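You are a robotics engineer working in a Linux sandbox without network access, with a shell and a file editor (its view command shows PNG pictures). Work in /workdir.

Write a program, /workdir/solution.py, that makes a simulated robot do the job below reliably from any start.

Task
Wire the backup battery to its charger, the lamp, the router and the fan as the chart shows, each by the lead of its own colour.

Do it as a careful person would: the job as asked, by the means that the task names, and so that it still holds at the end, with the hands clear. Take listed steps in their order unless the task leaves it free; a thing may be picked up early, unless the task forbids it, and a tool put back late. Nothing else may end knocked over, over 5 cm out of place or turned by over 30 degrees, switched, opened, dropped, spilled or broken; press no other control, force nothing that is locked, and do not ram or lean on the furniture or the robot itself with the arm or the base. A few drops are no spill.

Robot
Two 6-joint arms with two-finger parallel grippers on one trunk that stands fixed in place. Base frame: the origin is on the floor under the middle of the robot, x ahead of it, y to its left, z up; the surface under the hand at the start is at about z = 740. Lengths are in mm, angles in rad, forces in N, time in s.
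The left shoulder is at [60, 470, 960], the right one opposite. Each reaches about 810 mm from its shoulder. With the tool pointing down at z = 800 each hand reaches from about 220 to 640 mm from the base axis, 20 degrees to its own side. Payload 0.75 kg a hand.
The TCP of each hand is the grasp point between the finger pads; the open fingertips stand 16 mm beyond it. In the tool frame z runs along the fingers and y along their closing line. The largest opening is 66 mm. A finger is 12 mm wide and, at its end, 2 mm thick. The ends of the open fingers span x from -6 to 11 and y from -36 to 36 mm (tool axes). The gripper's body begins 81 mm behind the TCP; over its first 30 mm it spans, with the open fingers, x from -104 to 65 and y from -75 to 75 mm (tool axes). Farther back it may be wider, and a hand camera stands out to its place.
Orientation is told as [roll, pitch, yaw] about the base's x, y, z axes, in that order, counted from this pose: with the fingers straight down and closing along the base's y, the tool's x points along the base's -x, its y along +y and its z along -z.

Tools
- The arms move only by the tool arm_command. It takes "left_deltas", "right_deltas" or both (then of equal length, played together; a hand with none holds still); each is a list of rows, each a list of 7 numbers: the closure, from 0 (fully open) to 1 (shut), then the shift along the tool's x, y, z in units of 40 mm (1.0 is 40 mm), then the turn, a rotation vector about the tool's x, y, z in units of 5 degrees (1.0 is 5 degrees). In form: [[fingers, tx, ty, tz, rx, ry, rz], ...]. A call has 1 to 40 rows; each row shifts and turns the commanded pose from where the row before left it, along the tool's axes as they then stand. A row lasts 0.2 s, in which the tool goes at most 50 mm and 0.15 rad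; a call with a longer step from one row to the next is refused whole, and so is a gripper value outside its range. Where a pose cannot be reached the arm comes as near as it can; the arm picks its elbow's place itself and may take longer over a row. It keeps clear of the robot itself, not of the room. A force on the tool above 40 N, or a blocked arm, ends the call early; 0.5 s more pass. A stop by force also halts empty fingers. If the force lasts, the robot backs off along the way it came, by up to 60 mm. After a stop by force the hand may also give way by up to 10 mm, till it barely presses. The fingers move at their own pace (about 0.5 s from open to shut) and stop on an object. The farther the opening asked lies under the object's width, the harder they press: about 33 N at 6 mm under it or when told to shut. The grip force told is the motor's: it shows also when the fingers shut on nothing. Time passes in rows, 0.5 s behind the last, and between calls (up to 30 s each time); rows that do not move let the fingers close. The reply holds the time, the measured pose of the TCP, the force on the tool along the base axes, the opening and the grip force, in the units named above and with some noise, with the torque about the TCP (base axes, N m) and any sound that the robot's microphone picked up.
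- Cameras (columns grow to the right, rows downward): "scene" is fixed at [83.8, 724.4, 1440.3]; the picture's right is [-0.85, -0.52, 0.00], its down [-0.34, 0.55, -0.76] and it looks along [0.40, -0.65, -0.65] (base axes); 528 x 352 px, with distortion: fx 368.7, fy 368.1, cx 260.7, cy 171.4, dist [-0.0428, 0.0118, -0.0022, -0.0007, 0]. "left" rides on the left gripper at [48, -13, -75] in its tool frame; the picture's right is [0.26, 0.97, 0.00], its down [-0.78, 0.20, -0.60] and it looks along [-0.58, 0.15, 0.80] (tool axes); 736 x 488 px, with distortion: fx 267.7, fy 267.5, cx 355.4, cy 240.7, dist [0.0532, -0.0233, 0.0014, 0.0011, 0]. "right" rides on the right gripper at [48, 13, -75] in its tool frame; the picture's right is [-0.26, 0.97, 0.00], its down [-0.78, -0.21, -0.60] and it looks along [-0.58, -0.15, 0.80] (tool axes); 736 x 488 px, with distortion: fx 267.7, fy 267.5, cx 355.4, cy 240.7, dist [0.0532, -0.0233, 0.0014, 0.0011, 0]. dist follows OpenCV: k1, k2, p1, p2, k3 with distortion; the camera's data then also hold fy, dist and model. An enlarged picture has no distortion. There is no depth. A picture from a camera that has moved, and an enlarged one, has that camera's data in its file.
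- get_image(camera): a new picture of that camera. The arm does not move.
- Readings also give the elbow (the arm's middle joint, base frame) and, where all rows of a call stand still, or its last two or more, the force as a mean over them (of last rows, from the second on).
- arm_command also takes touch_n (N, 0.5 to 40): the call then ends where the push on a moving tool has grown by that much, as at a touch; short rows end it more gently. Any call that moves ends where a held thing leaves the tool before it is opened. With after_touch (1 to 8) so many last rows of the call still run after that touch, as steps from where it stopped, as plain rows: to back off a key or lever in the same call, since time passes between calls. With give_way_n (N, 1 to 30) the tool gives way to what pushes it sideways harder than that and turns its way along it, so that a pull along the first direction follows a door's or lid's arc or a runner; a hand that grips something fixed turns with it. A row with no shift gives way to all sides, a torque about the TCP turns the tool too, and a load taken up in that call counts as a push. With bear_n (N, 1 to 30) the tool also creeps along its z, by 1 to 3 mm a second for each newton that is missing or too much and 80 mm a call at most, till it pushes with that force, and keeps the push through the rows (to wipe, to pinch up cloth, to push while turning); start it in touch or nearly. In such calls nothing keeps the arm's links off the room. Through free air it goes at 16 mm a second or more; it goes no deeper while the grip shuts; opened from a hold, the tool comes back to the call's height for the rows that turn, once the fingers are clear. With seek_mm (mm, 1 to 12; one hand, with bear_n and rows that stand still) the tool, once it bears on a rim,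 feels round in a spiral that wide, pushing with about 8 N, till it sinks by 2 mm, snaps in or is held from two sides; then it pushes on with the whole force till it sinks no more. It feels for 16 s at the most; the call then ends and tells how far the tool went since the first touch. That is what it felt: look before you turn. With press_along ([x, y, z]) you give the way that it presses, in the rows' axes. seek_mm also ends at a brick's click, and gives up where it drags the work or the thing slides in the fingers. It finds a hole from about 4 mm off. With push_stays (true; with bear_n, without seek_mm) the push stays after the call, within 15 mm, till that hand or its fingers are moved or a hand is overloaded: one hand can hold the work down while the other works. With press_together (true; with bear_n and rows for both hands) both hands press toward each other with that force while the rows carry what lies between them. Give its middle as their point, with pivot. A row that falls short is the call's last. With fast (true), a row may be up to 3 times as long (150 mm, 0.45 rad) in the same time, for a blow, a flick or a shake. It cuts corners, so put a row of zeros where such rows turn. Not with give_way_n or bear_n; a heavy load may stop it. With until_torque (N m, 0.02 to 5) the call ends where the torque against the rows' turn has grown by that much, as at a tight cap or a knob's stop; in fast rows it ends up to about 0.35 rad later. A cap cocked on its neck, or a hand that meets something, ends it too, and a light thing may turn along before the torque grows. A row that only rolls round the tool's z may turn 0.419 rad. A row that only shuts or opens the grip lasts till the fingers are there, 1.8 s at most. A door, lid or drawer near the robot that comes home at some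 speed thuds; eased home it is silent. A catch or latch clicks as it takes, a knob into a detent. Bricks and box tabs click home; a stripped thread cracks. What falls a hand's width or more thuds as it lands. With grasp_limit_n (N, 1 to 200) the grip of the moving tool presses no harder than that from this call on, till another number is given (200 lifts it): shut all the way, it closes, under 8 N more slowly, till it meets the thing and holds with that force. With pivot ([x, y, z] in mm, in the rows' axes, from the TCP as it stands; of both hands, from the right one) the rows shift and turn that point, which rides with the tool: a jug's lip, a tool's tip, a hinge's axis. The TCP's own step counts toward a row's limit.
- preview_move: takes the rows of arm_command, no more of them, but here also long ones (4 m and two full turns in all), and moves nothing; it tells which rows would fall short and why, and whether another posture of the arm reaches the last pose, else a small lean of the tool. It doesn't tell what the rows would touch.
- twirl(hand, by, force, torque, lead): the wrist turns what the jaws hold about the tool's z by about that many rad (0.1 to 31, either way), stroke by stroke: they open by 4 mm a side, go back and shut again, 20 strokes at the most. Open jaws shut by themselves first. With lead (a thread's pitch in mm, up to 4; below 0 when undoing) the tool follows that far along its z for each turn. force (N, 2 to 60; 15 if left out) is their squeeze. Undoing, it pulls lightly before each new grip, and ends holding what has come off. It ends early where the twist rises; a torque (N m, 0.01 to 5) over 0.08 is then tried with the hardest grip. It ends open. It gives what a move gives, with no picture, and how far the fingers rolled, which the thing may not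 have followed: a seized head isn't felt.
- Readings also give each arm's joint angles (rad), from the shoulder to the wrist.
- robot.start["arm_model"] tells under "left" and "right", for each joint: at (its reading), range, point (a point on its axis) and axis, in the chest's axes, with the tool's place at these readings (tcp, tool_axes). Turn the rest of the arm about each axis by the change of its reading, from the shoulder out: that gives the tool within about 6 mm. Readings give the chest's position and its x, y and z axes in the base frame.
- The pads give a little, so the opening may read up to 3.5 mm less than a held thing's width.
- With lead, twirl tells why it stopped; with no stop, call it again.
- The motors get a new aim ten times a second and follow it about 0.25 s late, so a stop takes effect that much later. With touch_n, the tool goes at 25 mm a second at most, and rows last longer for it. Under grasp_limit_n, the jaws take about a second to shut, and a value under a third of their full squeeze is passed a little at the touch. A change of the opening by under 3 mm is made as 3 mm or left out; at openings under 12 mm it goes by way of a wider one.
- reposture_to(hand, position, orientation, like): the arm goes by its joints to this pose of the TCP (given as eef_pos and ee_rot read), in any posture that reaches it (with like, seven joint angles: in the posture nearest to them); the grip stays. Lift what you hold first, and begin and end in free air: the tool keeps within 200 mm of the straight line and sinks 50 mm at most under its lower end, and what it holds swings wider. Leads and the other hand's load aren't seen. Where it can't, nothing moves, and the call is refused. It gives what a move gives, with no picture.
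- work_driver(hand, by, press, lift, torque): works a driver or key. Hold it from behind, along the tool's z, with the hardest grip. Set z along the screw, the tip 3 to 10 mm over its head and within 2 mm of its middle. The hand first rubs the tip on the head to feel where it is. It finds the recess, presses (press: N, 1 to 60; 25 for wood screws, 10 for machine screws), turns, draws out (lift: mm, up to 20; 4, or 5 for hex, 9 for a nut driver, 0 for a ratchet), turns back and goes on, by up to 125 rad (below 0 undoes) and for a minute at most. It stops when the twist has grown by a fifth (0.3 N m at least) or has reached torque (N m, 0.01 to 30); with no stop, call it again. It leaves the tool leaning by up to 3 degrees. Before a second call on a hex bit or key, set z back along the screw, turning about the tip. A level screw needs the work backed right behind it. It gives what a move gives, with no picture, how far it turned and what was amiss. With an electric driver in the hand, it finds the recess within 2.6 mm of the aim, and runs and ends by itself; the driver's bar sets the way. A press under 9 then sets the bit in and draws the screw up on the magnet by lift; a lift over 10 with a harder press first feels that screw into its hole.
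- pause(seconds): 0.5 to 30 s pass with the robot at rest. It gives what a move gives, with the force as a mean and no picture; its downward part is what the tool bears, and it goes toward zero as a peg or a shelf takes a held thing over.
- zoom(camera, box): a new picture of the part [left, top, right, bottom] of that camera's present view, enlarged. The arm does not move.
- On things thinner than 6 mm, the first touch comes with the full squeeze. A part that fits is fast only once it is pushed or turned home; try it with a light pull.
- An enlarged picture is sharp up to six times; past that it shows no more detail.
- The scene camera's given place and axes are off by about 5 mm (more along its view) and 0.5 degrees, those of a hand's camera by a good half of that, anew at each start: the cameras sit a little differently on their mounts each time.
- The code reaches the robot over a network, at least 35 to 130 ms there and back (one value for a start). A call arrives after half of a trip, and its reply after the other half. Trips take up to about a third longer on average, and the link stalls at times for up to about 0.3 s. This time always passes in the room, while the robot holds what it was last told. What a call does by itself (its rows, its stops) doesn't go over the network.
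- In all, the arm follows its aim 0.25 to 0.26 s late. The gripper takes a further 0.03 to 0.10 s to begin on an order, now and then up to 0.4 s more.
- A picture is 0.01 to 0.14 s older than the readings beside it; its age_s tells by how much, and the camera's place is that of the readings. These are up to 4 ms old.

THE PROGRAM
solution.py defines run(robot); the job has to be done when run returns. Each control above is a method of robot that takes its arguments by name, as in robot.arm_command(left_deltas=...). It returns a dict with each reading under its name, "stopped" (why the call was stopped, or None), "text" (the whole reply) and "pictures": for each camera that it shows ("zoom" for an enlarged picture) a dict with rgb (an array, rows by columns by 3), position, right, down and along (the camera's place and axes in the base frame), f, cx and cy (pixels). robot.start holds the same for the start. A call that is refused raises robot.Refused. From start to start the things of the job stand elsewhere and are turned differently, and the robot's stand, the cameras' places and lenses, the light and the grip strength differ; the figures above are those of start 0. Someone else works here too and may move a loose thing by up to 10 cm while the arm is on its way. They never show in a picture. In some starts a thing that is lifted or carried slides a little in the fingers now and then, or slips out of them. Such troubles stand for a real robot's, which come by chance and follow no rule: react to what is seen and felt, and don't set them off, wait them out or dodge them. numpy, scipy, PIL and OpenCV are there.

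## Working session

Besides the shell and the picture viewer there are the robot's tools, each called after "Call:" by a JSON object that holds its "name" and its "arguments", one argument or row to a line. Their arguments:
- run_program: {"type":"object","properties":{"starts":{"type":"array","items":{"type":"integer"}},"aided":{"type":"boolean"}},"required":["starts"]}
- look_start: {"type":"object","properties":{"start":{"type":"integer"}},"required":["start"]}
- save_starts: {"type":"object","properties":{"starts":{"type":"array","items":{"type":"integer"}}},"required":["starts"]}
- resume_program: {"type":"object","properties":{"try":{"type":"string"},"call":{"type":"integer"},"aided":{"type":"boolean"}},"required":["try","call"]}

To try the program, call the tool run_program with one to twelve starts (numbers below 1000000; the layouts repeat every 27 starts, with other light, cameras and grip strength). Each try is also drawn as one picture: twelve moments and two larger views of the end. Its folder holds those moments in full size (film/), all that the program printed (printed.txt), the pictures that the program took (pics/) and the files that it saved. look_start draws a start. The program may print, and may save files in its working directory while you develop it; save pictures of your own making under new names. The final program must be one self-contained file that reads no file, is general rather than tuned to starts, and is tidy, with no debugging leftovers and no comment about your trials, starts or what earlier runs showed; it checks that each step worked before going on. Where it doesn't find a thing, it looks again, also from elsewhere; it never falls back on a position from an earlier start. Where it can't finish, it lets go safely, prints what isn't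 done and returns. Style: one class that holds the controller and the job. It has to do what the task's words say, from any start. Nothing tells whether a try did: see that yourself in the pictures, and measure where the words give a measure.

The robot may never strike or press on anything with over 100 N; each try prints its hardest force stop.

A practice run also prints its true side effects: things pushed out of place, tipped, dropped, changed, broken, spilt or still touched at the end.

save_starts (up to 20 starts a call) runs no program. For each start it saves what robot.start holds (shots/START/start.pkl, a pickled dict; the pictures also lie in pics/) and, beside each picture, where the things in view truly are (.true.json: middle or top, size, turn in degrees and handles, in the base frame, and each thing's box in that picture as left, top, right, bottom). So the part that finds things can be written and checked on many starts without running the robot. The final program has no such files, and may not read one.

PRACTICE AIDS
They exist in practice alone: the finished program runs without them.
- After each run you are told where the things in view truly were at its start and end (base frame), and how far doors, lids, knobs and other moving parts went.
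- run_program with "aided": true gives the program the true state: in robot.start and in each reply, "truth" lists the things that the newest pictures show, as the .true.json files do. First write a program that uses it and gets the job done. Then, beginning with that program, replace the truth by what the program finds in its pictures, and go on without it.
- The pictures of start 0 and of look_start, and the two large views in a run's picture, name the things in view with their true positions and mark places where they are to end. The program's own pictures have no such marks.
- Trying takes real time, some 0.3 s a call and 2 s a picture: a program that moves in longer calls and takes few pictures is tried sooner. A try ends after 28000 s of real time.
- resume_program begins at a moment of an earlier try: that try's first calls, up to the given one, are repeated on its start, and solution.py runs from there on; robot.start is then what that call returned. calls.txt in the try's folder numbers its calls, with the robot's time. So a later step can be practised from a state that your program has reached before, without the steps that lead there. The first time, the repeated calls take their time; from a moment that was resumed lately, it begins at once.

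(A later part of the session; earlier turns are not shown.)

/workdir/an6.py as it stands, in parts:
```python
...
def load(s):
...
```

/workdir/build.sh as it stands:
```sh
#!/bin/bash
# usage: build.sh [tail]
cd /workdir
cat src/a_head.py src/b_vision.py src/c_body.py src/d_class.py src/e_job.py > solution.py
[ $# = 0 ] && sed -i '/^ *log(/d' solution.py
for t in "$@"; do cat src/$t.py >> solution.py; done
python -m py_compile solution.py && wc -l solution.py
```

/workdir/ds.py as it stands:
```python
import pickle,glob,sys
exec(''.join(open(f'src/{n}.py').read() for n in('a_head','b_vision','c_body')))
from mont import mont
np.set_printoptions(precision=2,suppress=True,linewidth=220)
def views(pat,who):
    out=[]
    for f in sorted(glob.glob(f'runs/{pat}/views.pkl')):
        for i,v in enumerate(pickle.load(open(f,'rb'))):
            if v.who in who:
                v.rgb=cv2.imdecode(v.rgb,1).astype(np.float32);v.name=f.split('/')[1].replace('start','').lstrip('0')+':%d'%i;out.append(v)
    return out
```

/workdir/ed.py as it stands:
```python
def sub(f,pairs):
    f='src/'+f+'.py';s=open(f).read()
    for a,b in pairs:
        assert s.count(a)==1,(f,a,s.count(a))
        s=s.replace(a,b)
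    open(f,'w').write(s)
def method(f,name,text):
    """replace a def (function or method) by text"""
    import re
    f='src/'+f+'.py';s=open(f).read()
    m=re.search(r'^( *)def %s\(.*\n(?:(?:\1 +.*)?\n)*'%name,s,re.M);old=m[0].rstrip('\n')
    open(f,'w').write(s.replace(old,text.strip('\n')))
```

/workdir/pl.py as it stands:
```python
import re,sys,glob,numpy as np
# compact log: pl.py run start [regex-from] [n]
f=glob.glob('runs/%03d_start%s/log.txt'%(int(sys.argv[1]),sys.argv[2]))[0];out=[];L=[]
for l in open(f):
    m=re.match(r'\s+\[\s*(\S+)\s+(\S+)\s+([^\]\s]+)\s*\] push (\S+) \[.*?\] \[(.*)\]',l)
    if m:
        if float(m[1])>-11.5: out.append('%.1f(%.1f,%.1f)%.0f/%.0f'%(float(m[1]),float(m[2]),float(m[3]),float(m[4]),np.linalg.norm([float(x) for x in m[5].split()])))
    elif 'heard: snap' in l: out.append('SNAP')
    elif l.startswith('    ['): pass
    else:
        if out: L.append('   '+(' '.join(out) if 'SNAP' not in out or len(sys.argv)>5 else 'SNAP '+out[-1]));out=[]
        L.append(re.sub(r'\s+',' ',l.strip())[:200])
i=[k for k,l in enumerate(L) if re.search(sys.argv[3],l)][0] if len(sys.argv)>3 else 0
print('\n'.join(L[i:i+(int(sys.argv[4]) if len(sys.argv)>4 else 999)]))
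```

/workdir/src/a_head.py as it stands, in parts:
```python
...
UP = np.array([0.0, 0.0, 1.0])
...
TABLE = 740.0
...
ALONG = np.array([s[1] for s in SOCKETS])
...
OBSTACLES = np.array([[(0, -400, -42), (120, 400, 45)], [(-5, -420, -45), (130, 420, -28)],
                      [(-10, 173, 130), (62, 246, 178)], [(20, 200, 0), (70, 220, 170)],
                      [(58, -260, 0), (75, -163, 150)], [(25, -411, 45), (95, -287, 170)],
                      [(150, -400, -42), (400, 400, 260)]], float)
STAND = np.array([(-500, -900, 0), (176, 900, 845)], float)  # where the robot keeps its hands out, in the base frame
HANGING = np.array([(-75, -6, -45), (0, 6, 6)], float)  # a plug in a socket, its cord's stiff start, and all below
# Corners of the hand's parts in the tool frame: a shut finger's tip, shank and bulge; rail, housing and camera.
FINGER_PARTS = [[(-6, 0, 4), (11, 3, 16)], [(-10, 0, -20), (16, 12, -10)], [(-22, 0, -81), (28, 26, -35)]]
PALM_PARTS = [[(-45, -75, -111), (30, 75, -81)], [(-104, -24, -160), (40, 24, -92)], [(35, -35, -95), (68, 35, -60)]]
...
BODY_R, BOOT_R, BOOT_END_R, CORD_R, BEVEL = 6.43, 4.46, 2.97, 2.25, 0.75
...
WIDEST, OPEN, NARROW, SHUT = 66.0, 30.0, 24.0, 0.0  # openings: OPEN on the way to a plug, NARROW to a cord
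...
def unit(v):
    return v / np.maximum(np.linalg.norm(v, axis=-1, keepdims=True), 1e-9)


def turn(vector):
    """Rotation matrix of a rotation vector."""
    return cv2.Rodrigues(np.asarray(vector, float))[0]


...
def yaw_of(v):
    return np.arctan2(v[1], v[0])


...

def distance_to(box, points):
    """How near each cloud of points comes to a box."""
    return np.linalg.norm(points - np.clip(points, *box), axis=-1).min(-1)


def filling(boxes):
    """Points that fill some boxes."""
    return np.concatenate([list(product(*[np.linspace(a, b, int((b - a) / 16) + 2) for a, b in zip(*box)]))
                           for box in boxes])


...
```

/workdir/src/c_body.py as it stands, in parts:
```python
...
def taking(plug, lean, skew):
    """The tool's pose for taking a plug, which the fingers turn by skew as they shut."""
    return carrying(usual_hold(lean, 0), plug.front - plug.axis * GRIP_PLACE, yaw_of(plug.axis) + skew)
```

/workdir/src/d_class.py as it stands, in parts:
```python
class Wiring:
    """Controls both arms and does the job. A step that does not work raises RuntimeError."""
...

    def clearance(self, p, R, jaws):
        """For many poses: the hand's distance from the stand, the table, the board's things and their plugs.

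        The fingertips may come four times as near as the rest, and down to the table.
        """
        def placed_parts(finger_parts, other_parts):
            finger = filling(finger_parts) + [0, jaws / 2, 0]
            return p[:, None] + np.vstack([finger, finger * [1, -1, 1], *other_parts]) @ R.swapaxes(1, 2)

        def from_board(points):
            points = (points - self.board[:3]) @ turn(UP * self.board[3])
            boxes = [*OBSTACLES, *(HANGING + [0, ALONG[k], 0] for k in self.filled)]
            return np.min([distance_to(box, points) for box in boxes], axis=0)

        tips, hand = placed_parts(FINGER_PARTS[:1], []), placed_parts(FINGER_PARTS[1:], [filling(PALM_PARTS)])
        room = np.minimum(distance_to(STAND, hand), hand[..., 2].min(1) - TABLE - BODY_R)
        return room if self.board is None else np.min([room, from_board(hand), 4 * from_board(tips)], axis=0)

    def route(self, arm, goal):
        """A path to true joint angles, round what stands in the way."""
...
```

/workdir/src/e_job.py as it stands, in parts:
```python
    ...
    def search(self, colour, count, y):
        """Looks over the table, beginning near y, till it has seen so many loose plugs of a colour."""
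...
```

```bash
cd /workdir && cat > pk2.py <<'E'
# for logged picks: which part/obstacle is nearest with the logged grip
from hv import *
import re
def parts(W,p,R,jaws):
    out=[]
    names=['dev','board','shade','stem','aer','cage','chart']+['H%d'%k for k in W.filled]
    boxes=[*OBSTACLES[-7:],*(HANGING+[0,ALONG[k],0] for k in W.filled)]
    for n,b in zip(['tip','shank','bulge','rail','housing','cam'],FINGER_PARTS+PALM_PARTS):
        P=filling([b])
        if n in('tip','shank','bulge'): P=P+[0,jaws/2,0];P=np.vstack([P,P*[1,-1,1]])
        P=(p+P@R.T-W.board[:3])@turn(UP*W.board[3])
        out+=[(round(float(distance_to(B,P))*(4 if n=='tip' else 1),1),n,m) for m,B in zip(names,boxes)]
    return sorted(out)[:3]
for f in sorted(glob.glob('runs/%s_*/views.pkl'%sys.argv[1])):
    f=f[:-9]+'log.txt'
    s=int(re.search(r'start(\d+)',f)[1]);L=open(f).read().split('\n');out=[]
    W=Wiring(NS(start=pickle.load(open('shots/%d/start.pkl'%(s%27),'rb')),Refused=KeyError))
    S=pickle.load(open(f[:-7]+'views.pkl','rb'))[-1].sockets;W.board=np.r_[(S[3][0]+S[4][0])/2,yaw_of(S[0][1])];seq=[]
    for i,l in enumerate(L):
        m=re.match(r'== (\d) (\w+) (\w).*?\[(.*?)\] \[(.*?)\] (\S+) (\S+)',l)
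        if m:
            k=int(m[1]);W.filled=set(seq)-{k};seq.append(k);plug=NS(front=np.array(m[4].split(),float),axis=unit(np.array(m[5].split(),float)))
            sk=[float(x.split('skew')[1]) for x in L[i:i+8] if 'skew' in x]
            if not sk: continue
            r=parts(W,*taking(plug,float(m[6]),sk[0]),OPEN)
            if r[0][0]<8: print(f[6:-8],k,(plug.front-W.board[:3])@turn(UP*W.board[3]),round(np.degrees(yaw_of(plug.axis)-W.board[3])),m[3],m[6],m[7],sk[0],r)
E
python pk2.py '02[678]'
```

```text
26_start14 7 [ -66.81 -242.3   -34.35] -63 r 0.65 4.9 0.0 [(0.0, 'shank', 'H6'), (0.0, 'tip', 'H6'), (7.2, 'bulge', 'H6')]
26_start25 1 [-34.6  344.   -35.76] -4 l 0.55 7.1 0.0 [(6.3, 'shank', 'H0'), (8.0, 'bulge', 'H0'), (22.2, 'tip', 'H0')]
26_start26 3 [-46.27 137.02 -36.24] 50 l 0.55 3.8 -0.0 [(0.0, 'bulge', 'H2'), (0.3, 'shank', 'H2'), (15.3, 'cam', 'H2')]
26_start27 1 [-62.26 311.2  -35.63] -20 l 0.65 8.7 0.0 [(0.0, 'shank', 'H0'), (13.0, 'bulge', 'H0'), (26.3, 'tip', 'H0')]
26_start33 4 [-47.22  -6.99 -35.1 ] -7 l 0.55 5.5 0.0 [(0.0, 'shank', 'H3'), (6.7, 'bulge', 'H3'), (21.5, 'tip', 'H3')]
27_start32 3 [-67.42 115.83 -35.65] 21 l 0.55 1.0 -0.0 [(0.2, 'shank', 'H2'), (11.6, 'bulge', 'H2'), (37.6, 'tip', 'H2')]
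27_start34 5 [-50.62 -53.74 -36.13] -3 r 0.45 8.6 0.0 [(0.0, 'shank', 'H4'), (6.4, 'bulge', 'H4'), (10.9, 'tip', 'H4')]
27_start35 1 [-59.97 313.66 -36.33] -27 l 0.65 9.4 0.0 [(0.0, 'shank', 'H0'), (6.7, 'tip', 'H0'), (7.0, 'bulge', 'H0')]
27_start38 3 [-37.45 154.73 -37.26] 60 l 0.55 4.5 -0.25 [(0.0, 'bulge', 'H2'), (3.6, 'cam', 'H2'), (16.3, 'shank', 'H2')]
27_start40 3 [-37.66 131.46 -35.39] 47 l 0.55 7.2 -0.25 [(0.0, 'bulge', 'H2'), (0.0, 'shank', 'H2'), (20.2, 'cam', 'H2')]
27_start45 1 [-35.85 302.64 -36.31] -34 l 0.65 7.8 0.0 [(0.0, 'bulge', 'H0'), (0.0, 'shank', 'H0'), (26.7, 'cam', 'H0')]
28_start48 5 [ -38.71 -131.22  -34.32] -63 r 0.45 3.8 0.0 [(0.0, 'cam', 'H4'), (4.0, 'rail', 'dev'), (9.6, 'bulge', 'dev')]
28_start50 7 [ -40.23 -264.76  -36.22] -1 r 0.65 11.9 0.0 [(7.2, 'bulge', 'H6'), (19.6, 'shank', 'H6'), (50.8, 'rail', 'H6')]
28_start52 1 [-36.82 342.27 -34.89] -4 l 0.55 6.6 0.0 [(4.7, 'shank', 'H0'), (7.4, 'bulge', 'H0'), (15.5, 'tip', 'H0')]
28_start53 3 [-46.09 136.83 -35.59] 51 l 0.55 5.0 -0.0 [(0.0, 'bulge', 'H2'), (0.0, 'shank', 'H2'), (15.5, 'cam', 'H2')]
28_start67 3 [-37.44 131.29 -35.26] 47 l 0.55 6.8 -0.25 [(0.0, 'bulge', 'H2'), (0.0, 'shank', 'H2'), (20.1, 'cam', 'H2')]
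28_start74 5 [-46.86 -56.92 -36.35] -13 l 0.55 5.7 0.0 [(0.0, 'shank', 'H4'), (3.1, 'tip', 'H4'), (5.8, 'bulge', 'H4')]
28_start77 7 [ -40.14 -264.71  -35.62] -1 r 0.65 11.7 0.0 [(7.5, 'bulge', 'H6'), (19.5, 'shank', 'H6'), (51.2, 'rail', 'H6')]
```

```bash
cd /workdir && python - <<'E'
from ed import *
sub('a_head',[('''HANGING = np.array([(-75, -6, -45), (0, 6, 6)], float)  # a plug in a socket, its cord's stiff start, and all below
''','''# A plug in a socket and the start of its cord, each with all that is below it, from the socket's mouth.
PLUGGED, HANGING = np.array([[(-40, -6, -45), (0, 6, 6)], [(-75, -3, -45), (-40, 3, 3)]], float)
'''),
('''def distance_to(box, points):
    """How near each cloud of points comes to a box."""
    return np.linalg.norm(points - np.clip(points, *box), axis=-1).min(-1)
''','''def distance_to(box, points):
    return np.linalg.norm(points - np.clip(points, *box), axis=-1)
''')])
method('d_class','clearance','''
    def clearance(self, p, R, jaws):
        """For many poses: the hand's distance from the stand, the table, the board's things and their plugs.

        The fingertips may come four times as near as the rest, and down to the table. A cord gives way a little.
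        """
        tip, finger = (filling(parts) + [0, jaws / 2, 0] for parts in (FINGER_PARTS[:1], FINGER_PARTS[1:]))
        hand = np.vstack([tip, tip * [1, -1, 1], finger, finger * [1, -1, 1], filling(PALM_PARTS)])
        tips = np.arange(len(hand)) < 2 * len(tip)
        points = p[:, None] + hand @ R.swapaxes(1, 2)
        room = np.minimum(distance_to(STAND, points), points[..., 2] - TABLE - BODY_R)[:, ~tips].min(1)
        if self.board is not None:
            points = (points - self.board[:3]) @ turn(UP * self.board[3])
            boxes = [(box, 0) for box in OBSTACLES]
            boxes += [(box + [0, ALONG[k], 0], give) for k in self.filled for box, give in ((PLUGGED, 0), (HANGING, 3))]
            for box, give in boxes:
                room = np.minimum(room, (distance_to(box, points) * np.where(tips, 4, 1)).min(1) + give)
        return room
''')
E
grep -n distance_to src/*.py; time python pk.py '02[678]'; python hv.py "$(cat tmp/cases)"
```

```text
src/a_head.py:114:def distance_to(box, points):
src/d_class.py:87:        room = np.minimum(distance_to(STAND, points), points[..., 2] - TABLE - BODY_R)[:, ~tips].min(1)
src/d_class.py:93:                room = np.minimum(room, (distance_to(box, points) * np.where(tips, 4, 1)).min(1) + give)
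287 [0.9 2.9 4.5] [1.6 5.2]
26_start43 3 [-233.45    5.46  -37.24] -75 r -0.15 24.0 l -0.05 21.5 1.8
27_start38 3 [-37.45 154.73 -37.26] 60 l 0.55 4.5 l 0.55 5.6 0.6
27_start39 3 [-235.86   39.09  -37.45] -68 l -0.05 21.7 l -0.05 21.2 0.9
27_start40 3 [-37.66 131.46 -35.39] 47 l 0.55 7.2 l 0.55 7.0 1.1
28_start53 3 [-46.09 136.83 -35.59] 51 l 0.55 5.0 l 0.65 5.1 1.5
28_start67 3 [-37.44 131.29 -35.26] 47 l 0.55 6.8 l 0.55 7.1 1.3
28 75 plug [  -9.05 -109.4   -35.25] -63 pick [inf, inf]
75 right 0.0 15.2 [466.23 -70.79 758.65] [ 389.59 -139.2   757.65] 0.4228966236114502
28 48 plug [  -9.41 -108.34  -34.92] -60 pick [inf, inf]
48 right 24.0 7.9 [453.65 -76.75 757.68] [ 394.04 -113.76  765.68] 0.41829586029052734
26 14 plug [ -16.67 -297.01  -34.73] -93 pick [inf, inf]
14 right 24.0 13.7 [ 393.49 -209.84  756.04] [ 333.43 -119.02  764.04] 0.5478699207305908
28 41 plug [ -10.07 -335.93  -35.82] -63 pick [inf, inf]
41 right 24.0 5.1 [ 473.81 -278.61  758.32] [ 382.94 -341.11  766.32] 0.8222801685333252
28 74 plug [-14.22 -63.72 -35.97] -43 pick [inf, inf]
74 left 24.0 5.7 [423.57 111.01 758.38] [376.4   11.5  766.38] 1.0264999866485596
28 47 plug [-15.51 -63.45 -35.54] -42 pick [inf, inf]
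47 left 24.0 5.6 [421.57 110.01 758.36] [374.28  10.56 766.36] 1.1153960227966309
28 50 plug [-51.96  46.72 -37.23] 29 pick [inf, np.float64(2.4)]
50 right 24.0 6.1 [410.59 -54.13 758.93] [322.07 -70.38 766.93] 1.118288516998291
26 30 plug [-110.22  -72.81  -35.93] 6 pick [np.float64(7.6), np.float64(0.1)]
30 right 24.0 5.0 [334.5  -85.91 756.56] [286.77 -71.4  764.56] 0.6566798686981201
27 34 plug [-92.8   90.24 -34.72] 19 pick [np.float64(4.8), np.float64(0.5)]
34 left 24.0 7.0 [331.66  -9.73 757.54] [307.42  33.9  765.54] 0.529686689376831
27 40 plug [-109.53   98.95  -35.24] -3 pick [np.float64(0.5), np.float64(9.3)]
40 left 24.0 8.2 [352.46  77.42 755.67] [273.75  33.97 763.67] 0.609461784362793
27 45 plug [ -83.72 -118.36  -35.87] -11 pick [inf, np.float64(0.4)]
45 right 24.0 4.9 [368.58 -89.89 758.88] [298.71 -85.57 766.88] 0.9327230453491211
24 14 plug [ -35.56 -275.2   -35.5 ] -114 pick [inf, inf]
14 right 24.0 14.4 [ 392.5  -208.04  755.82] [ 332.28 -117.19  763.82] 0.4615781307220459
real	3m5.898s
user	6m0.675s
sys	0m0.913s
```

```bash
cd /workdir && ./build.sh dev && df -h . | tail -1 && du -sh runs
```

```text
1444 solution.py
/dev/vda        252G  7.9G   74G  10% /
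6.1G	runs
```

Call:
{"name": "run_program", "arguments": {
  "starts": [48,75,52,77,78,50,74,41,67,53,45,38]
}}

```text
start 48: the program ran to its end; ended at 719 s after 470 calls; force stops 0; side effects: none; picture: runs/030_start48/film.png
truly, at the start (base frame, mm): red lead middle [242.0, 109.0, 742.0]; red plug middle [365.0, 258.0, 746.0], turned -93.0 degrees; red plug middle [348.0, -52.0, 746.0], turned -93.0 degrees; yellow lead middle [304.0, 158.0, 743.0]; yellow plug middle [426.0, 192.0, 746.0], turned -124.0 degrees; yellow plug middle [320.0, 33.0, 746.0], turned -124.0 degrees; white lead middle [297.0, -253.0, 744.0]; white plug middle [390.0, -339.0, 746.0], turned -86.0 degrees; white plug middle [371.0, -164.0, 747.0], turned -95.0 degrees; blue lead middle [324.0, -256.0, 743.0]; blue plug middle [429.0, -416.0, 746.0], turned -95.0 degrees; blue plug middle [448.0, -108.0, 746.0], turned -93.0 degrees
truly, at the end (base frame, mm): red lead middle [398.0, 205.0, 761.0]; red plug middle [499.0, 338.0, 782.0], turned -93.0 degrees; red plug middle [489.0, 66.0, 782.0], turned -92.0 degrees; yellow lead middle [409.0, 111.0, 766.0]; yellow plug middle [494.0, 198.0, 782.0], turned -92.0 degrees; yellow plug middle [487.0, 14.0, 782.0], turned -92.0 degrees; white lead middle [401.0, -129.0, 765.0]; white plug middle [478.0, -224.0, 782.0], turned -92.0 degrees; white plug middle [485.0, -38.0, 782.0], turned -92.0 degrees; blue lead middle [357.0, -220.0, 756.0]; blue plug middle [473.0, -362.0, 783.0], turned -92.0 degrees; blue plug middle [483.0, -90.0, 782.0], turned -92.0 degrees
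The white lead: the socket cannot be made out.
All four leads are plugged in.

start 75: the program ran to its end; ended at 681 s after 443 calls; force stops 0; side effects: none; picture: runs/030_start75/film.png
truly, at the start (base frame, mm): red lead middle [242.0, 109.0, 742.0]; red plug middle [365.0, 258.0, 746.0], turned -93.0 degrees; red plug middle [348.0, -52.0, 746.0], turned -93.0 degrees; yellow lead middle [304.0, 158.0, 743.0]; yellow plug middle [426.0, 192.0, 746.0], turned -124.0 degrees; yellow plug middle [320.0, 33.0, 746.0], turned -124.0 degrees; white lead middle [297.0, -253.0, 744.0]; white plug middle [390.0, -339.0, 746.0], turned -86.0 degrees; white plug middle [371.0, -164.0, 747.0], turned -95.0 degrees; blue lead middle [324.0, -256.0, 743.0]; blue plug middle [429.0, -416.0, 746.0], turned -95.0 degrees; blue plug middle [448.0, -108.0, 746.0], turned -93.0 degrees
truly, at the end (base frame, mm): red lead middle [397.0, 204.0, 761.0]; red plug middle [498.0, 338.0, 783.0], turned -92.0 degrees; red plug middle [489.0, 66.0, 782.0], turned -92.0 degrees; yellow lead middle [409.0, 111.0, 767.0]; yellow plug middle [494.0, 198.0, 782.0], turned -92.0 degrees; yellow plug middle [487.0, 14.0, 782.0], turned -92.0 degrees; white lead middle [401.0, -129.0, 764.0]; white plug middle [478.0, -224.0, 782.0], turned -92.0 degrees; white plug middle [485.0, -38.0, 782.0], turned -92.0 degrees; blue lead middle [357.0, -220.0, 755.0]; blue plug middle [473.0, -362.0, 782.0], turned -92.0 degrees; blue plug middle [483.0, -90.0, 781.0], turned -93.0 degrees
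All four leads are plugged in.

start 52: the program ran to its end; ended at 906 s after 551 calls; force stops 1, the hardest at 40 N; side effects: none; picture: runs/030_start52/film.png
truly, at the start (base frame, mm): red lead middle [314.0, 173.0, 742.0]; red plug middle [451.0, 309.0, 746.0], turned -98.0 degrees; red plug middle [405.0, 3.0, 746.0], turned -98.0 degrees; yellow lead middle [432.0, 191.0, 743.0]; yellow plug middle [530.0, 270.0, 746.0], turned -100.0 degrees; yellow plug middle [496.0, 83.0, 746.0], turned -100.0 degrees; white lead middle [323.0, -228.0, 743.0]; white plug middle [440.0, -275.0, 746.0], turned -63.0 degrees; white plug middle [353.0, -106.0, 746.0], turned -63.0 degrees; blue lead middle [311.0, -222.0, 742.0]; blue plug middle [442.0, -364.0, 746.0], turned -84.0 degrees; blue plug middle [410.0, -56.0, 746.0], turned -84.0 degrees
truly, at the end (base frame, mm): red lead middle [436.0, 138.0, 763.0]; red plug middle [567.0, 273.0, 782.0], turned -96.0 degrees; red plug middle [543.0, 2.0, 782.0], turned -95.0 degrees; yellow lead middle [464.0, 49.0, 772.0]; yellow plug middle [555.0, 134.0, 782.0], turned -96.0 degrees; yellow plug middle [538.0, -50.0, 782.0], turned -95.0 degrees; white lead middle [445.0, -187.0, 766.0]; white plug middle [518.0, -287.0, 782.0], turned -95.0 degrees; white plug middle [534.0, -102.0, 782.0], turned -95.0 degrees; blue lead middle [398.0, -276.0, 756.0]; blue plug middle [506.0, -425.0, 782.0], turned -94.0 degrees; blue plug middle [530.0, -153.0, 782.0], turned -95.0 degrees
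The yellow lead: another lead is caught in the fingers.
The yellow lead: another lead is caught in the fingers.
   >> t=442 stopped in row 3 (left hand): the force on the tool passed
>> miss 3 namespace(home=False, inside=np.True_, firm=np.True_)
>> pushed 3 namespace(home=True, inside=np.True_, firm=np.False_)
All four leads are plugged in.

start 77: the program ran to its end; ended at 823 s after 508 calls; force stops 1, the hardest at 40 N; side effects: none; picture: runs/030_start77/film.png
truly, at the start (base frame, mm): red lead middle [329.0, 109.0, 744.0]; red plug middle [476.0, 219.0, 746.0], turned -110.0 degrees; red plug middle [400.0, -80.0, 747.0], turned -113.0 degrees; yellow lead middle [392.0, 216.0, 743.0]; yellow plug middle [501.0, 281.0, 746.0], turned -108.0 degrees; yellow plug middle [442.0, 100.0, 746.0], turned -108.0 degrees; white lead middle [368.0, -245.0, 744.0]; white plug middle [413.0, -362.0, 746.0], turned -110.0 degrees; white plug middle [478.0, -183.0, 746.0], turned -109.0 degrees; blue lead middle [361.0, -170.0, 742.0]; blue plug middle [479.0, -325.0, 746.0], turned -93.0 degrees; blue plug middle [476.0, -15.0, 746.0], turned -90.0 degrees
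truly, at the end (base frame, mm): red lead middle [413.0, 147.0, 766.0]; red plug middle [534.0, 289.0, 782.0], turned -92.0 degrees; red plug middle [528.0, 16.0, 782.0], turned -91.0 degrees; yellow lead middle [445.0, 56.0, 771.0]; yellow plug middle [531.0, 148.0, 782.0], turned -91.0 degrees; yellow plug middle [526.0, -36.0, 782.0], turned -92.0 degrees; white lead middle [442.0, -178.0, 767.0]; white plug middle [521.0, -274.0, 782.0], turned -91.0 degrees; white plug middle [525.0, -88.0, 782.0], turned -91.0 degrees; blue lead middle [407.0, -256.0, 753.0]; blue plug middle [517.0, -412.0, 782.0], turned -91.0 degrees; blue plug middle [524.0, -139.0, 781.0], turned -92.0 degrees
The yellow lead: the plug cannot be made out in the fingers.
   >> t=495 stopped in row 4 (left hand): the force on the tool passed
All four leads are plugged in.

start 78: the program ran to its end; ended at 720 s after 447 calls; force stops 1, the hardest at 40 N; side effects: none; picture: runs/030_start78/film.png
truly, at the start (base frame, mm): red lead middle [259.0, 172.0, 742.0]; red plug middle [328.0, 352.0, 746.0], turned -74.0 degrees; red plug middle [412.0, 54.0, 746.0], turned -74.0 degrees; yellow lead middle [314.0, 250.0, 743.0]; yellow plug middle [419.0, 319.0, 746.0], turned -105.0 degrees; yellow plug middle [368.0, 136.0, 746.0], turned -105.0 degrees; white lead middle [267.0, -170.0, 743.0]; white plug middle [320.0, -288.0, 746.0], turned -111.0 degrees; white plug middle [368.0, -115.0, 746.0], turned -116.0 degrees; blue lead middle [262.0, -181.0, 742.0]; blue plug middle [330.0, -366.0, 746.0], turned -112.0 degrees; blue plug middle [416.0, -69.0, 746.0], turned -103.0 degrees
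truly, at the end (base frame, mm): red lead middle [385.0, 227.0, 756.0]; red plug middle [516.0, 349.0, 782.0], turned -96.0 degrees; red plug middle [486.0, 78.0, 782.0], turned -96.0 degrees; yellow lead middle [408.0, 128.0, 770.0]; yellow plug middle [501.0, 210.0, 782.0], turned -96.0 degrees; yellow plug middle [481.0, 27.0, 782.0], turned -97.0 degrees; white lead middle [383.0, -108.0, 769.0]; white plug middle [455.0, -210.0, 782.0], turned -96.0 degrees; white plug middle [475.0, -25.0, 782.0], turned -96.0 degrees; blue lead middle [336.0, -194.0, 756.0]; blue plug middle [439.0, -347.0, 783.0], turned -96.0 degrees; blue plug middle [469.0, -76.0, 782.0], turned -97.0 degrees
   >> t=375 stopped in row 3 (left hand): the force on the tool passed
All four leads are plugged in.

start 50: the program ran to its end; ended at 770 s after 483 calls; force stops 0; side effects: none; picture: runs/030_start50/film.png
truly, at the start (base frame, mm): red lead middle [329.0, 109.0, 744.0]; red plug middle [476.0, 219.0, 746.0], turned -110.0 degrees; red plug middle [400.0, -80.0, 747.0], turned -113.0 degrees; yellow lead middle [392.0, 216.0, 743.0]; yellow plug middle [501.0, 281.0, 746.0], turned -108.0 degrees; yellow plug middle [442.0, 100.0, 746.0], turned -108.0 degrees; white lead middle [368.0, -245.0, 744.0]; white plug middle [413.0, -362.0, 746.0], turned -110.0 degrees; white plug middle [478.0, -183.0, 746.0], turned -109.0 degrees; blue lead middle [361.0, -170.0, 742.0]; blue plug middle [479.0, -325.0, 746.0], turned -93.0 degrees; blue plug middle [476.0, -15.0, 746.0], turned -90.0 degrees; wiring chart middle [815.0, -184.0, 873.0], turned -97.0 degrees
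truly, at the end (base frame, mm): red lead middle [413.0, 145.0, 767.0]; red plug middle [534.0, 288.0, 782.0], turned -91.0 degrees; red plug middle [528.0, 16.0, 782.0], turned -91.0 degrees; yellow lead middle [445.0, 57.0, 774.0]; yellow plug middle [531.0, 148.0, 782.0], turned -92.0 degrees; yellow plug middle [527.0, -36.0, 782.0], turned -91.0 degrees; white lead middle [441.0, -179.0, 768.0]; white plug middle [521.0, -274.0, 782.0], turned -91.0 degrees; white plug middle [525.0, -88.0, 782.0], turned -91.0 degrees; blue lead middle [406.0, -257.0, 753.0]; blue plug middle [517.0, -411.0, 783.0], turned -92.0 degrees; blue plug middle [524.0, -139.0, 781.0], turned -92.0 degrees
The yellow lead: another lead is caught in the fingers.
All four leads are plugged in.

start 74: the program ran to its end; ended at 711 s after 471 calls; force stops 1, the hardest at 40 N; side effects: none; picture: runs/030_start74/film.png
truly, at the start (base frame, mm): red lead middle [272.0, 326.0, 743.0]; red plug middle [354.0, 501.0, 746.0], turned -78.0 degrees; red plug middle [416.0, 198.0, 747.0], turned -79.0 degrees; yellow lead middle [367.0, 228.0, 743.0]; yellow plug middle [460.0, 313.0, 746.0], turned -97.0 degrees; yellow plug middle [438.0, 124.0, 746.0], turned -97.0 degrees; white lead middle [345.0, -105.0, 744.0]; white plug middle [446.0, -174.0, 746.0], turned -74.0 degrees; white plug middle [408.0, -5.0, 747.0], turned -84.0 degrees; blue lead middle [342.0, -77.0, 743.0]; blue plug middle [432.0, -252.0, 746.0], turned -106.0 degrees; blue plug middle [480.0, 53.0, 746.0], turned -98.0 degrees
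truly, at the end (base frame, mm): red lead middle [375.0, 318.0, 756.0]; red plug middle [476.0, 467.0, 782.0], turned -83.0 degrees; red plug middle [509.0, 197.0, 782.0], turned -83.0 degrees; yellow lead middle [423.0, 228.0, 765.0]; yellow plug middle [493.0, 328.0, 782.0], turned -83.0 degrees; yellow plug middle [515.0, 146.0, 782.0], turned -83.0 degrees; white lead middle [452.0, -9.0, 765.0]; white plug middle [544.0, -91.0, 782.0], turned -83.0 degrees; white plug middle [521.0, 94.0, 782.0], turned -83.0 degrees; blue lead middle [424.0, -106.0, 756.0]; blue plug middle [560.0, -228.0, 782.0], turned -83.0 degrees; blue plug middle [527.0, 42.0, 782.0], turned -84.0 degrees
   >> t=210 stopped in row 3 (left hand): the force on the tool passed
>> miss 0 namespace(home=False, inside=np.True_, firm=np.True_)
>> pushed 0 namespace(home=True, inside=np.True_, firm=np.False_)
All four leads are plugged in.

start 41: the program ran to its end; ended at 745 s after 476 calls; force stops 5, the hardest at 40 N; side effects: none; picture: runs/030_start41/film.png
truly, at the start (base frame, mm): red lead middle [347.0, 218.0, 743.0]; red plug middle [471.0, 362.0, 746.0], turned -92.0 degrees; red plug middle [451.0, 58.0, 746.0], turned -94.0 degrees; yellow lead middle [348.0, 224.0, 744.0]; yellow plug middle [451.0, 288.0, 746.0], turned -108.0 degrees; yellow plug middle [405.0, 106.0, 746.0], turned -112.0 degrees; white lead middle [306.0, -191.0, 743.0]; white plug middle [360.0, -304.0, 746.0], turned -106.0 degrees; white plug middle [411.0, -121.0, 746.0], turned -106.0 degrees; blue lead middle [287.0, -152.0, 743.0]; blue plug middle [452.0, -275.0, 746.0], turned -75.0 degrees; blue plug middle [372.0, 24.0, 746.0], turned -75.0 degrees
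truly, at the end (base frame, mm): red lead middle [405.0, 202.0, 756.0]; red plug middle [501.0, 352.0, 782.0], turned -90.0 degrees; red plug middle [502.0, 80.0, 782.0], turned -89.0 degrees; yellow lead middle [422.0, 124.0, 763.0]; yellow plug middle [502.0, 212.0, 782.0], turned -89.0 degrees; yellow plug middle [503.0, 28.0, 782.0], turned -90.0 degrees; white lead middle [423.0, -124.0, 762.0]; white plug middle [504.0, -210.0, 782.0], turned -89.0 degrees; white plug middle [503.0, -24.0, 782.0], turned -89.0 degrees; blue lead middle [404.0, -164.0, 759.0]; blue plug middle [505.0, -348.0, 782.0], turned -90.0 degrees; blue plug middle [503.0, -75.0, 782.0], turned -90.0 degrees
>> miss 0 namespace(home=False, inside=np.True_, firm=np.False_)
   >> t=261 stopped in row 3 (left hand): the force on the tool passed
   >> t=263 stopped in row 2 (left hand): the force on the tool passed
   >> t=264 stopped in row 2 (left hand): the force on the tool passed
   >> t=265 stopped in row 3 (left hand): the force on the tool passed
   >> t=266 stopped in row 3 (left hand): the force on the tool passed
>> pushed 0 namespace(home=False, inside=np.True_, firm=np.True_)
All four leads are plugged in.

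start 67: the program ran to its end; ended at 1172 s after 735 calls; force stops 3, the hardest at 40 N; side effects: none; picture: runs/030_start67/film.png
truly, at the start (base frame, mm): red lead middle [292.0, 230.0, 743.0]; red plug middle [397.0, 392.0, 746.0], turned -86.0 degrees; red plug middle [418.0, 83.0, 747.0], turned -86.0 degrees; yellow lead middle [365.0, 141.0, 743.0]; yellow plug middle [374.0, 267.0, 746.0], turned -53.0 degrees; yellow plug middle [488.0, 115.0, 746.0], turned -53.0 degrees; white lead middle [413.0, -268.0, 744.0]; white plug middle [503.0, -359.0, 746.0], turned -89.0 degrees; white plug middle [489.0, -169.0, 746.0], turned -87.0 degrees; blue lead middle [302.0, -179.0, 741.0]; blue plug middle [477.0, -260.0, 746.0], turned -63.0 degrees; blue plug middle [330.0, 11.0, 746.0], turned -62.0 degrees
truly, at the end (base frame, mm): red lead middle [399.0, 193.0, 752.0]; red plug middle [499.0, 345.0, 781.0], turned -84.0 degrees; red plug middle [529.0, 74.0, 781.0], turned -83.0 degrees; yellow lead middle [445.0, 107.0, 766.0]; yellow plug middle [515.0, 206.0, 782.0], turned -84.0 degrees; yellow plug middle [535.0, 23.0, 783.0], turned -84.0 degrees; white lead middle [471.0, -130.0, 765.0]; white plug middle [562.0, -213.0, 781.0], turned -83.0 degrees; white plug middle [541.0, -29.0, 782.0], turned -83.0 degrees; blue lead middle [442.0, -224.0, 755.0]; blue plug middle [578.0, -351.0, 782.0], turned -84.0 degrees; blue plug middle [547.0, -80.0, 782.0], turned -84.0 degrees
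The yellow lead: something lies under the fingers.
The yellow lead: something lies under the fingers.
The yellow lead: its cord lies where no hand can take it.
The yellow lead: something lies under the fingers.
The yellow lead: its cord lies where no hand can take it.
The yellow lead: something lies under the fingers.
The yellow lead: its cord lies where no hand can take it.
   >> t=655 stopped in row 3 (right hand): the force on the tool passe
   >> t=657 stopped in row 2 (right hand): the force on the tool passe
   >> t=864 stopped in row 3 (left hand): the force on the tool passed
>> pushed 2 namespace(home=False, inside=np.True_, firm=np.True_)
The yellow lead: something lies under the fingers.
The yellow lead: its cord lies where no hand can take it.
The yellow lead: something lies under the fingers.
The yellow lead: its cord lies where no hand can take it.
The yellow lead: something lies under the fingers.
The yellow lead: its cord lies where no hand can take it.
The yellow lead: something lies under the fingers.
The yellow lead: its cord lies where no hand can take it.
All four leads are plugged in.

start 53: the program ran to its end; ended at 802 s after 499 calls; force stops 1, the hardest at 40 N; side effects: none; picture: runs/030_start53/film.png
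truly, at the start (base frame, mm): red lead middle [308.0, 280.0, 742.0]; red plug middle [473.0, 380.0, 746.0], turned -112.0 degrees; red plug middle [357.0, 93.0, 746.0], turned -112.0 degrees; yellow lead middle [384.0, 209.0, 743.0]; yellow plug middle [452.0, 315.0, 746.0], turned -81.0 degrees; yellow plug middle [480.0, 127.0, 746.0], turned -81.0 degrees; white lead middle [338.0, -290.0, 743.0]; white plug middle [451.0, -344.0, 746.0], turned -66.0 degrees; white plug middle [375.0, -170.0, 746.0], turned -66.0 degrees; blue lead middle [319.0, -273.0, 742.0]; blue plug middle [424.0, -435.0, 746.0], turned -94.0 degrees; blue plug middle [444.0, -126.0, 746.0], turned -94.0 degrees
truly, at the end (base frame, mm): red lead middle [407.0, 204.0, 752.0]; red plug middle [531.0, 339.0, 782.0], turned -93.0 degrees; red plug middle [518.0, 67.0, 781.0], turned -93.0 degrees; yellow lead middle [437.0, 110.0, 771.0]; yellow plug middle [525.0, 199.0, 782.0], turned -93.0 degrees; yellow plug middle [516.0, 15.0, 782.0], turned -93.0 degrees; white lead middle [437.0, -122.0, 757.0]; white plug middle [505.0, -222.0, 782.0], turned -93.0 degrees; white plug middle [513.0, -37.0, 781.0], turned -93.0 degrees; blue lead middle [394.0, -199.0, 754.0]; blue plug middle [498.0, -360.0, 782.0], turned -93.0 degrees; blue plug middle [510.0, -88.0, 782.0], turned -93.0 degrees
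The white lead: its cord lies where no hand can take it.
The white lead: its cord lies where no hand can take it.
The white lead: its cord lies where no hand can take it.
   >> t=546 stopped in row 3 (right hand): the force on the tool passe
The blue lead: its cord lies where no hand can take it.
>> refused [ 0.8   0.6   1.75  1.25  0.29 -1.49] [ 0.91  0.57  1.81  1
All four leads are plugged in.

start 45: the program ran to its end; ended at 698 s after 439 calls; force stops 0; side effects: none; picture: runs/030_start45/film.png
truly, at the start (base frame, mm): red lead middle [292.0, 203.0, 742.0]; red plug middle [387.0, 371.0, 746.0], turned -83.0 degrees; red plug middle [427.0, 64.0, 746.0], turned -83.0 degrees; yellow lead middle [386.0, 267.0, 743.0]; yellow plug middle [503.0, 314.0, 746.0], turned -117.0 degrees; yellow plug middle [416.0, 145.0, 746.0], turned -117.0 degrees; white lead middle [345.0, -245.0, 743.0]; white plug middle [448.0, -317.0, 746.0], turned -76.0 degrees; white plug middle [403.0, -133.0, 746.0], turned -76.0 degrees; blue lead middle [268.0, -147.0, 742.0]; blue plug middle [323.0, -332.0, 746.0], turned -110.0 degrees; blue plug middle [430.0, -41.0, 746.0], turned -110.0 degrees
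truly, at the end (base frame, mm): red lead middle [413.0, 225.0, 755.0]; red plug middle [541.0, 353.0, 782.0], turned -94.0 degrees; red plug middle [524.0, 82.0, 782.0], turned -94.0 degrees; yellow lead middle [445.0, 127.0, 768.0]; yellow plug middle [532.0, 214.0, 782.0], turned -94.0 degrees; yellow plug middle [521.0, 30.0, 782.0], turned -94.0 degrees; white lead middle [431.0, -106.0, 770.0]; white plug middle [506.0, -207.0, 782.0], turned -94.0 degrees; white plug middle [517.0, -22.0, 781.0], turned -93.0 degrees; blue lead middle [384.0, -204.0, 755.0]; blue plug middle [497.0, -345.0, 782.0], turned -94.0 degrees; blue plug middle [514.0, -74.0, 782.0], turned -93.0 degrees
All four leads are plugged in.

start 38: the program ran to its end; ended at 687 s after 446 calls; force stops 1, the hardest at 40 N; side effects: none; picture: runs/030_start38/film.png
truly, at the start (base frame, mm): red lead middle [308.0, 203.0, 742.0]; red plug middle [384.0, 380.0, 746.0], turned -76.0 degrees; red plug middle [457.0, 79.0, 746.0], turned -76.0 degrees; yellow lead middle [354.0, 220.0, 743.0]; yellow plug middle [409.0, 333.0, 746.0], turned -75.0 degrees; yellow plug middle [458.0, 149.0, 746.0], turned -75.0 degrees; white lead middle [363.0, -251.0, 743.0]; white plug middle [448.0, -344.0, 746.0], turned -88.0 degrees; white plug middle [443.0, -154.0, 746.0], turned -88.0 degrees; blue lead middle [295.0, -265.0, 742.0]; blue plug middle [445.0, -387.0, 746.0], turned -76.0 degrees; blue plug middle [368.0, -87.0, 746.0], turned -76.0 degrees; wiring chart middle [755.0, -83.0, 873.0], turned -94.0 degrees
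truly, at the end (base frame, mm): red lead middle [372.0, 211.0, 755.0]; red plug middle [491.0, 349.0, 782.0], turned -90.0 degrees; red plug middle [491.0, 77.0, 782.0], turned -90.0 degrees; yellow lead middle [409.0, 119.0, 768.0]; yellow plug middle [491.0, 209.0, 782.0], turned -90.0 degrees; yellow plug middle [491.0, 25.0, 782.0], turned -91.0 degrees; white lead middle [409.0, -120.0, 767.0]; white plug middle [490.0, -213.0, 782.0], turned -90.0 degrees; white plug middle [491.0, -27.0, 782.0], turned -90.0 degrees; blue lead middle [370.0, -218.0, 757.0]; blue plug middle [490.0, -351.0, 782.0], turned -90.0 degrees; blue plug middle [491.0, -79.0, 783.0], turned -90.0 degrees
   >> t=154 stopped in row 3 (left hand): the force on the tool passed
All four leads are plugged in.
```

```bash
cd /workdir && cp -r src bak/src_030 && python pl.py 30 67 '==' | cut -c1-170 | head -150
```

```text
== 0 red left t 86.9 [417.97 393.53 745.25] [ 1. 0.08 -0. ] 0.65 8.7 [ 0.39 0.15 2.55 1.09 -0.32 -0.68]
hover [416.25 393.52 745.67] moved [-1.73 0.16 0.42] 0.97
down [ 3.36 1.44 -0.45 -1.6 ]
cross 0 [ 0.55 -0.32 -1.6 ] skew 0.0
grip 11.2 31.5
held [-10.42 -1.08 22.63] change [-1.72 -1.08 1.25] [ 1. 0.01 -0.02] 0.9
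entry 0.2 0.1 [ 0.57 0.3 2.31 1.62 -0.46 -1.12]
held [-10.45 -1.07 22.63] change [0.02 0.01 0.02] [ 1. -0. 0.] 0.91
ring [-0.08 0.63 -0.51] 0.83 0.5
   SNAP -0.2(-0.3,0.6)21/29
haul left t 170.7 [436.52 83.82 746.6 ] [ 1. 0.07 -0.01] [325.57 74.03 757.9 ] [306.34 141.47 765.9 ] 24.0 8.8
down [2.93 1.24 0.76 0.77]
grip 2.8 31.9
== 2 red left t 202.8 [405.98 94.84 746.1 ] [ 0.9 -0.44 -0. ] 0.45 10.7 [ 0.92 0.47 1.83 -0.44 0.47 0.82]
hover [404.09 94.28 746.92] moved [-1.92 -0.65 1.27] 0.9
down [ 2.88 1.86 1.2 0.6 0.13 0.03 -0.2 ]
cross [-52. -2.] -15 [ 0.54 -0.36 0.81] skew 0.0
grip 11.5 31.6
held [ 3.39 -1.26 12.78] change [-17.89 -1.26 -0.22] [ 1. -0.01 -0.05] 0.93
entry inf -0.8 [ 0.73 0.64 1.81 2.85 0.22 -1.77]
== 2 red left t 248.3 [452.73 106.02 746.59] [ 0.98 0.18 -0.01] 0.65 13.8 [ 1. 0.64 1.6 -0.86 0.83 1.75]
hover [451.66 106.09 746.78] moved [-1.07 0.15 0.67] 0.99
down [ 3.71 0.15 -0.45 -0.41 -0.84]
cross [-74. 33.] 5 [ 1.55 -0.34 0.63] skew -0.0
grip 11.5 32.2
held [-8.95 -1.38 23.22] change [-2.54 -1.38 -0.11] [ 1. -0. -0.06] 0.82
entry 0.4 -0.2 [ 0.96 0.69 1.56 -1.03 0.62 1.93]
held [-9.1 -1.33 23.32] change [0.18 0.05 0.02] [1. 0. 0.] 0.86
ring [0.03 0.91 0.15] 0.81 0.81
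   SNAP -1.7(-0.6,0.9)24/29
== 1 yellow left t 323.5 [394.56 278.71 746.48] [ 0.55 0.84 -0.01] 0.55 5.0 [ 0.84 0.46 1.9 -0.62 1.04 2.23]
hover [393.44 280.71 746.08] moved [-1.1 1.99 -0.42] 0.9
down [ 3.01 1.52 -0.5 -1.15]
cross [-103. -66.] 0 [-0.33 0.28 -1.15] skew -0.0
grip 11.5 32.1
held [-11.82 -1.1 20.87] change [-1.03 -1.1 1.35] [ 1. 0.01 -0.02] 0.95
entry 1.7 0.6 [ 0.92 0.74 1.5 -0.84 1.22 1.27]
held [-11.65 -1.1 20.59] change [-0.29 0. 0.14] [1. 0. 0.] 0.91
ring [-0.63 -0.36 -0.99] 1.0 0.44
   SNAP -0.1(-0.4,0.4)14/35
== 3 yellow left t 390.6 [500.9 109.37 746.05] [ 0.64 0.76 -0. ] 0.55 7.1 [ 0.91 0.91 1.02 -0.58 1.24 1.73]
hover [500.25 109.6 746.66] moved [-0.62 0.22 0.73] 0.98
down [14.02 12.85 11.32 11.2 ]
The yellow lead: something lies under the fingers.
== 3 yellow left t 419.1 [500.81 109.11 746.38] [ 0.65 0.76 -0. ] 0.35 11.4 [ 0.84 0.99 0.82 -0.35 1.4 1.78]
hover [500.83 110.64 746.16] moved [ 0.12 1.45 -0.35] 0.96
down [16.32 15.75 15.86 15.43]
The yellow lead: something lies under the fingers.
The yellow lead: its cord lies where no hand can take it.
== 3 yellow left t 459.1 [500.46 108.72 746.58] [ 0.65 0.76 -0.01] 0.55 17.0 [ 0.91 0.91 1.02 -0.58 1.24 1.73]
hover [499.98 109.24 747.35] moved [-0.39 0.44 0.75] 0.92
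down [9.85 6.58 6.6 6.13]
The yellow lead: something lies under the fingers.
The yellow lead: its cord lies where no hand can take it.
== 3 yellow left t 495.0 [500.64 108.68 746.47] [ 0.65 0.76 -0.01] 0.55 23.2 [ 0.91 0.91 1.02 -0.58 1.24 1.73]
hover [500.19 109.53 746.59] moved [-0.38 0.79 0.03] 0.89
down [9.04 5.96 5.79 5.23]
The yellow lead: something lies under the fingers.
The yellow lead: its cord lies where no hand can take it.
== 6 white right t 535.9 [ 519.79 -359.81 746.55] [ 1. 0. -0.01] 0.35 3.8 [ 0.29 0.4 1.93 -0.21 0.48 0.45]
hover [ 519.16 -359.54 747. ] moved [-0.63 0.15 0.67] 0.99
down [ 1.41 -0.13 -0.24 -0.42]
cross 0 [ 0.54 0.05 -0.42] skew 0.0
grip 11.5 32.7
held [-13.02 1.92 17.03] change [-0.78 1.92 0.84] [ 1. 0. -0.03] 0.97
entry 0.4 0.0 [ 0.58 0.53 1.72 -0.31 0.58 0.71]
held [-13.01 1.89 17.08] change [ 0. -0.03 -0.05] [ 1. -0. -0.] 0.85
ring [ 0.01 -0.03 0.03] 1.0 0.36
   SNAP -1.5(0.4,0.5)7/25
== 4 white right t 599.2 [ 503.22 -166.5 746.39] [ 0.58 -0.81 -0.01] 0.45 2.7 [ 0.8 0.86 1.08 -0.46 1.31 1.9 ]
hover [ 503.34 -165.78 747.42] moved [0.47 0.95 1.47] 0.96
down [ 0.03 0.1 -0.04 -0.31]
cross 0 [ 0.93 1.57 -0.31] skew 0.0
grip 11.5 31.8
held [-14.79 1.67 21.07] change [2.09 1.67 0.22] [ 1. -0. -0.] 0.91
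entry 1.1 0.3 [ 0.83 0.71 1.43 -0.2 0.48 0.95]
held [-14.58 1.64 20.73] change [-0.34 -0.04 0.21] [ 1. -0.01 -0. ] 0.93
ring [0.71 0.3 0.79] 1.0 0.76
   -10.3(-0.0,-0.1)0/20 -9.6(0.5,-0.5)1/21 -9.6(0.6,-0.5)2/20 -9.3(0.7,-0.4)5/10 -7.6(0.1,0.3)7/16 -6.9(0.1,0.2)7/30 -6.6(-0.0,0.2)9/26 -6.1(0.4,0.3)11/22 -5.9(0.3,0.3)12
>> t=655 stopped in row 3 (right hand): the force on the tool passed its limit at 40 N (the readings are from after the stop); the commanded pose is now the measured one
   SNAP -1.3(-0.0,0.1)22/27
>> t=657 stopped in row 2 (right hand): the force on the tool passed its limit at 40 N (the readings are from after the stop); the commanded pose is now the measured one
   -1.3(-0.1,0.2)19/9
== 5 blue right t 668.7 [347.78 18.59 745.33] [ 0.88 0.48 -0.02] 0.55 6.2 [ 1.18 0.62 1.59 -0.64 0.58 1.17]
hover [346.52 18.22 746.41] moved [-1.35 -0.2 1.08] 0.96
down [ 3.62 1.06 0.38 -0.03 0.1 ]
cross [-82. -81.] 0 [-0.19 2.72 0.1 ] skew -0.0
grip 11.5 32.2
held [-9. 1.73 21.07] change [-3.33 1.73 -0.3 ] [ 1. -0. -0.02] 0.96
entry 0.4 0.1 [ 0.83 0.66 1.55 -0.62 0.52 1.23]
held [-8.86 1.66 20.9 ] change [-0.2 -0.06 0.07] [ 1. -0. -0.] 0.96
ring [0.87 0.31 0.22] 1.0 0.85
   SNAP -0.1(-0.0,1.0)12/30
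== 7 blue right t 735.4 [ 492.88 -255.07 746.75] [ 0.88 0.47 -0.01] 0.35 3.5 [ 0.45 0.42 1.9 0.03 0.48 -0.06]
hover [ 492.32 -254.79 746.66] moved [-0.53 0.22 -0. ] 0.94
down [ 3.1 1.35 -0.16 -0.16 0.23]
cross 0 [2.38 1.15 0.23] skew -0.0
grip 11.5 32.2
held [-10.52 1.66 17.18] change [-3.08 1.66 -0.16] [ 1. -0. -0.02] 0.95
entry 3.3 0.8 [-0.1 0.59 1.89 1.26 0.87 -1.03]
held [-10.47 1.74 17.2 ] change [-0.04 0.08 -0.04] [ 1. 0. -0.] 0.93
ring [-0.11 -0.31 1.33] 1.0 0.33
   SNAP 0.0(0.1,0.3)18/35
seen 7 0.97 0.0
seen 6 0.97 0.9
seen 5 1.0 0.0
seen 4 1.0 0.6
seen 2 0.99 2.3
seen 2 1.0 2.3
seen 2 0.99 2.3
boot left -0.19999999999999996 [-2.66 7.07 25.77] gap 4.1 [-3.98 -1.6 0.39] 0.86
boot left -0.19999999999999996 [-2.43 3.99 11.76] gap 4.5 [-4.34 -1.73 -0.08] 0.93
boot left -0.19999999999999996 [-0.7 0.18 -1.2 ] gap 4.8 [-4.59 -1.94 -0.61] 0.89
boot left -0.19999999999999996 [-1.05 -1.42 -1.29] gap 5.2 [-4.94 -2.04 -0.39] 0.92
grip 4.9 32.2
   -5.3(-0.6,-0.8)0/17 -5.3(-0.5,-0.7)2/19 -5.2(-0.4,-0.8)5/12 -5.2(-0.4,-0.9)7/13 -5.1(-0.5,-0.9)9/15 -5.0(-0.3,-1.0)12/22 -4.9(0.0,-1.0)14/17 -4.8(-0.1,-1.1)16/22 -4.7(
>> t=864 stopped in row 3 (left hand): the force on the tool passed its limit at 40 N (the readings are from after the stop); the commanded pose is now the measured one
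   -3.6(-1.3,1.2)40/10
>> pushed 2 namespace(home=False, inside=np.True_, firm=np.True_)
seen 1 1.0 -0.3
seen 0 1.0 0.4
== 3 yellow left t 882.7 [500.72 109.07 746.44] [ 0.64 0.76 -0.01] 0.35 28.1 [ 0.83 0.83 1.12 -0.37 1.09 1.36]
hover [500.26 109.32 746.46] moved [-0.45 0.24 0.13] 0.99
down [7.76 6.67 6.43 5.95]
The yellow lead: something lies under the fingers.
The yellow lead: its cord lies where no hand can take it.
== 3 yellow left t 919.2 [501.04 108.73 746.28] [ 0.64 0.77 -0. ] 0.55 33.3 [ 0.91 0.92 1.01 -0.58 1.25 1.73]
hover [500.13 109.4 746.75] moved [-0.87 0.64 0.65] 0.96
down [7.29 7.18 6.88 6.68]
The yellow lead: something lies under the fingers.
The yellow lead: its cord lies where no hand can take it.
== 3 yellow left t 956.2 [500.66 108.62 746.44] [ 0.64 0.77 -0.01] 0.35 37.9 [ 0.83 0.83 1.12 -0.37 1.09 1.36]
hover [500.21 109.16 746.59] moved [-0.43 0.52 0.23] 0.95
down [4.97 4.17 3.7 3.71]
The yellow lead: something lies under the fingers.
The yellow lead: its cord lies where no hand can take it.
== 3 yellow left t 991.4 [500.53 108.7 746.32] [ 0.64 0.76 -0.01] 0.55 43.0 [ 0.91 0.91 1.02 -0.58 1.24 1.73]
hover [500.26 109.63 746.68] moved [-0.17 0.84 0.32] 0.93
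down [8.91 8.63 7.86 7.75]
The yellow lead: something lies under the fingers.
The yellow lead: its cord lies where no hand can take it.
seen 7 0.97 0.0
seen 6 1.0 0.9
seen 5 1.0 0.0
seen 4 1.0 0.7
seen 2 1.0 2.0
seen 1 1.0 -0.2
seen 0 1.0 0.5
== 3 yellow left t 1061.1 [501.16 108.88 745.97] [ 0.65 0.76 -0. ] 0.35 47.8 [ 0.83 0.83 1.12 -0.37 1.09 1.35]
hover [500.18 108.98 746.71] moved [-0.94 0.06 0.94] 0.9
```

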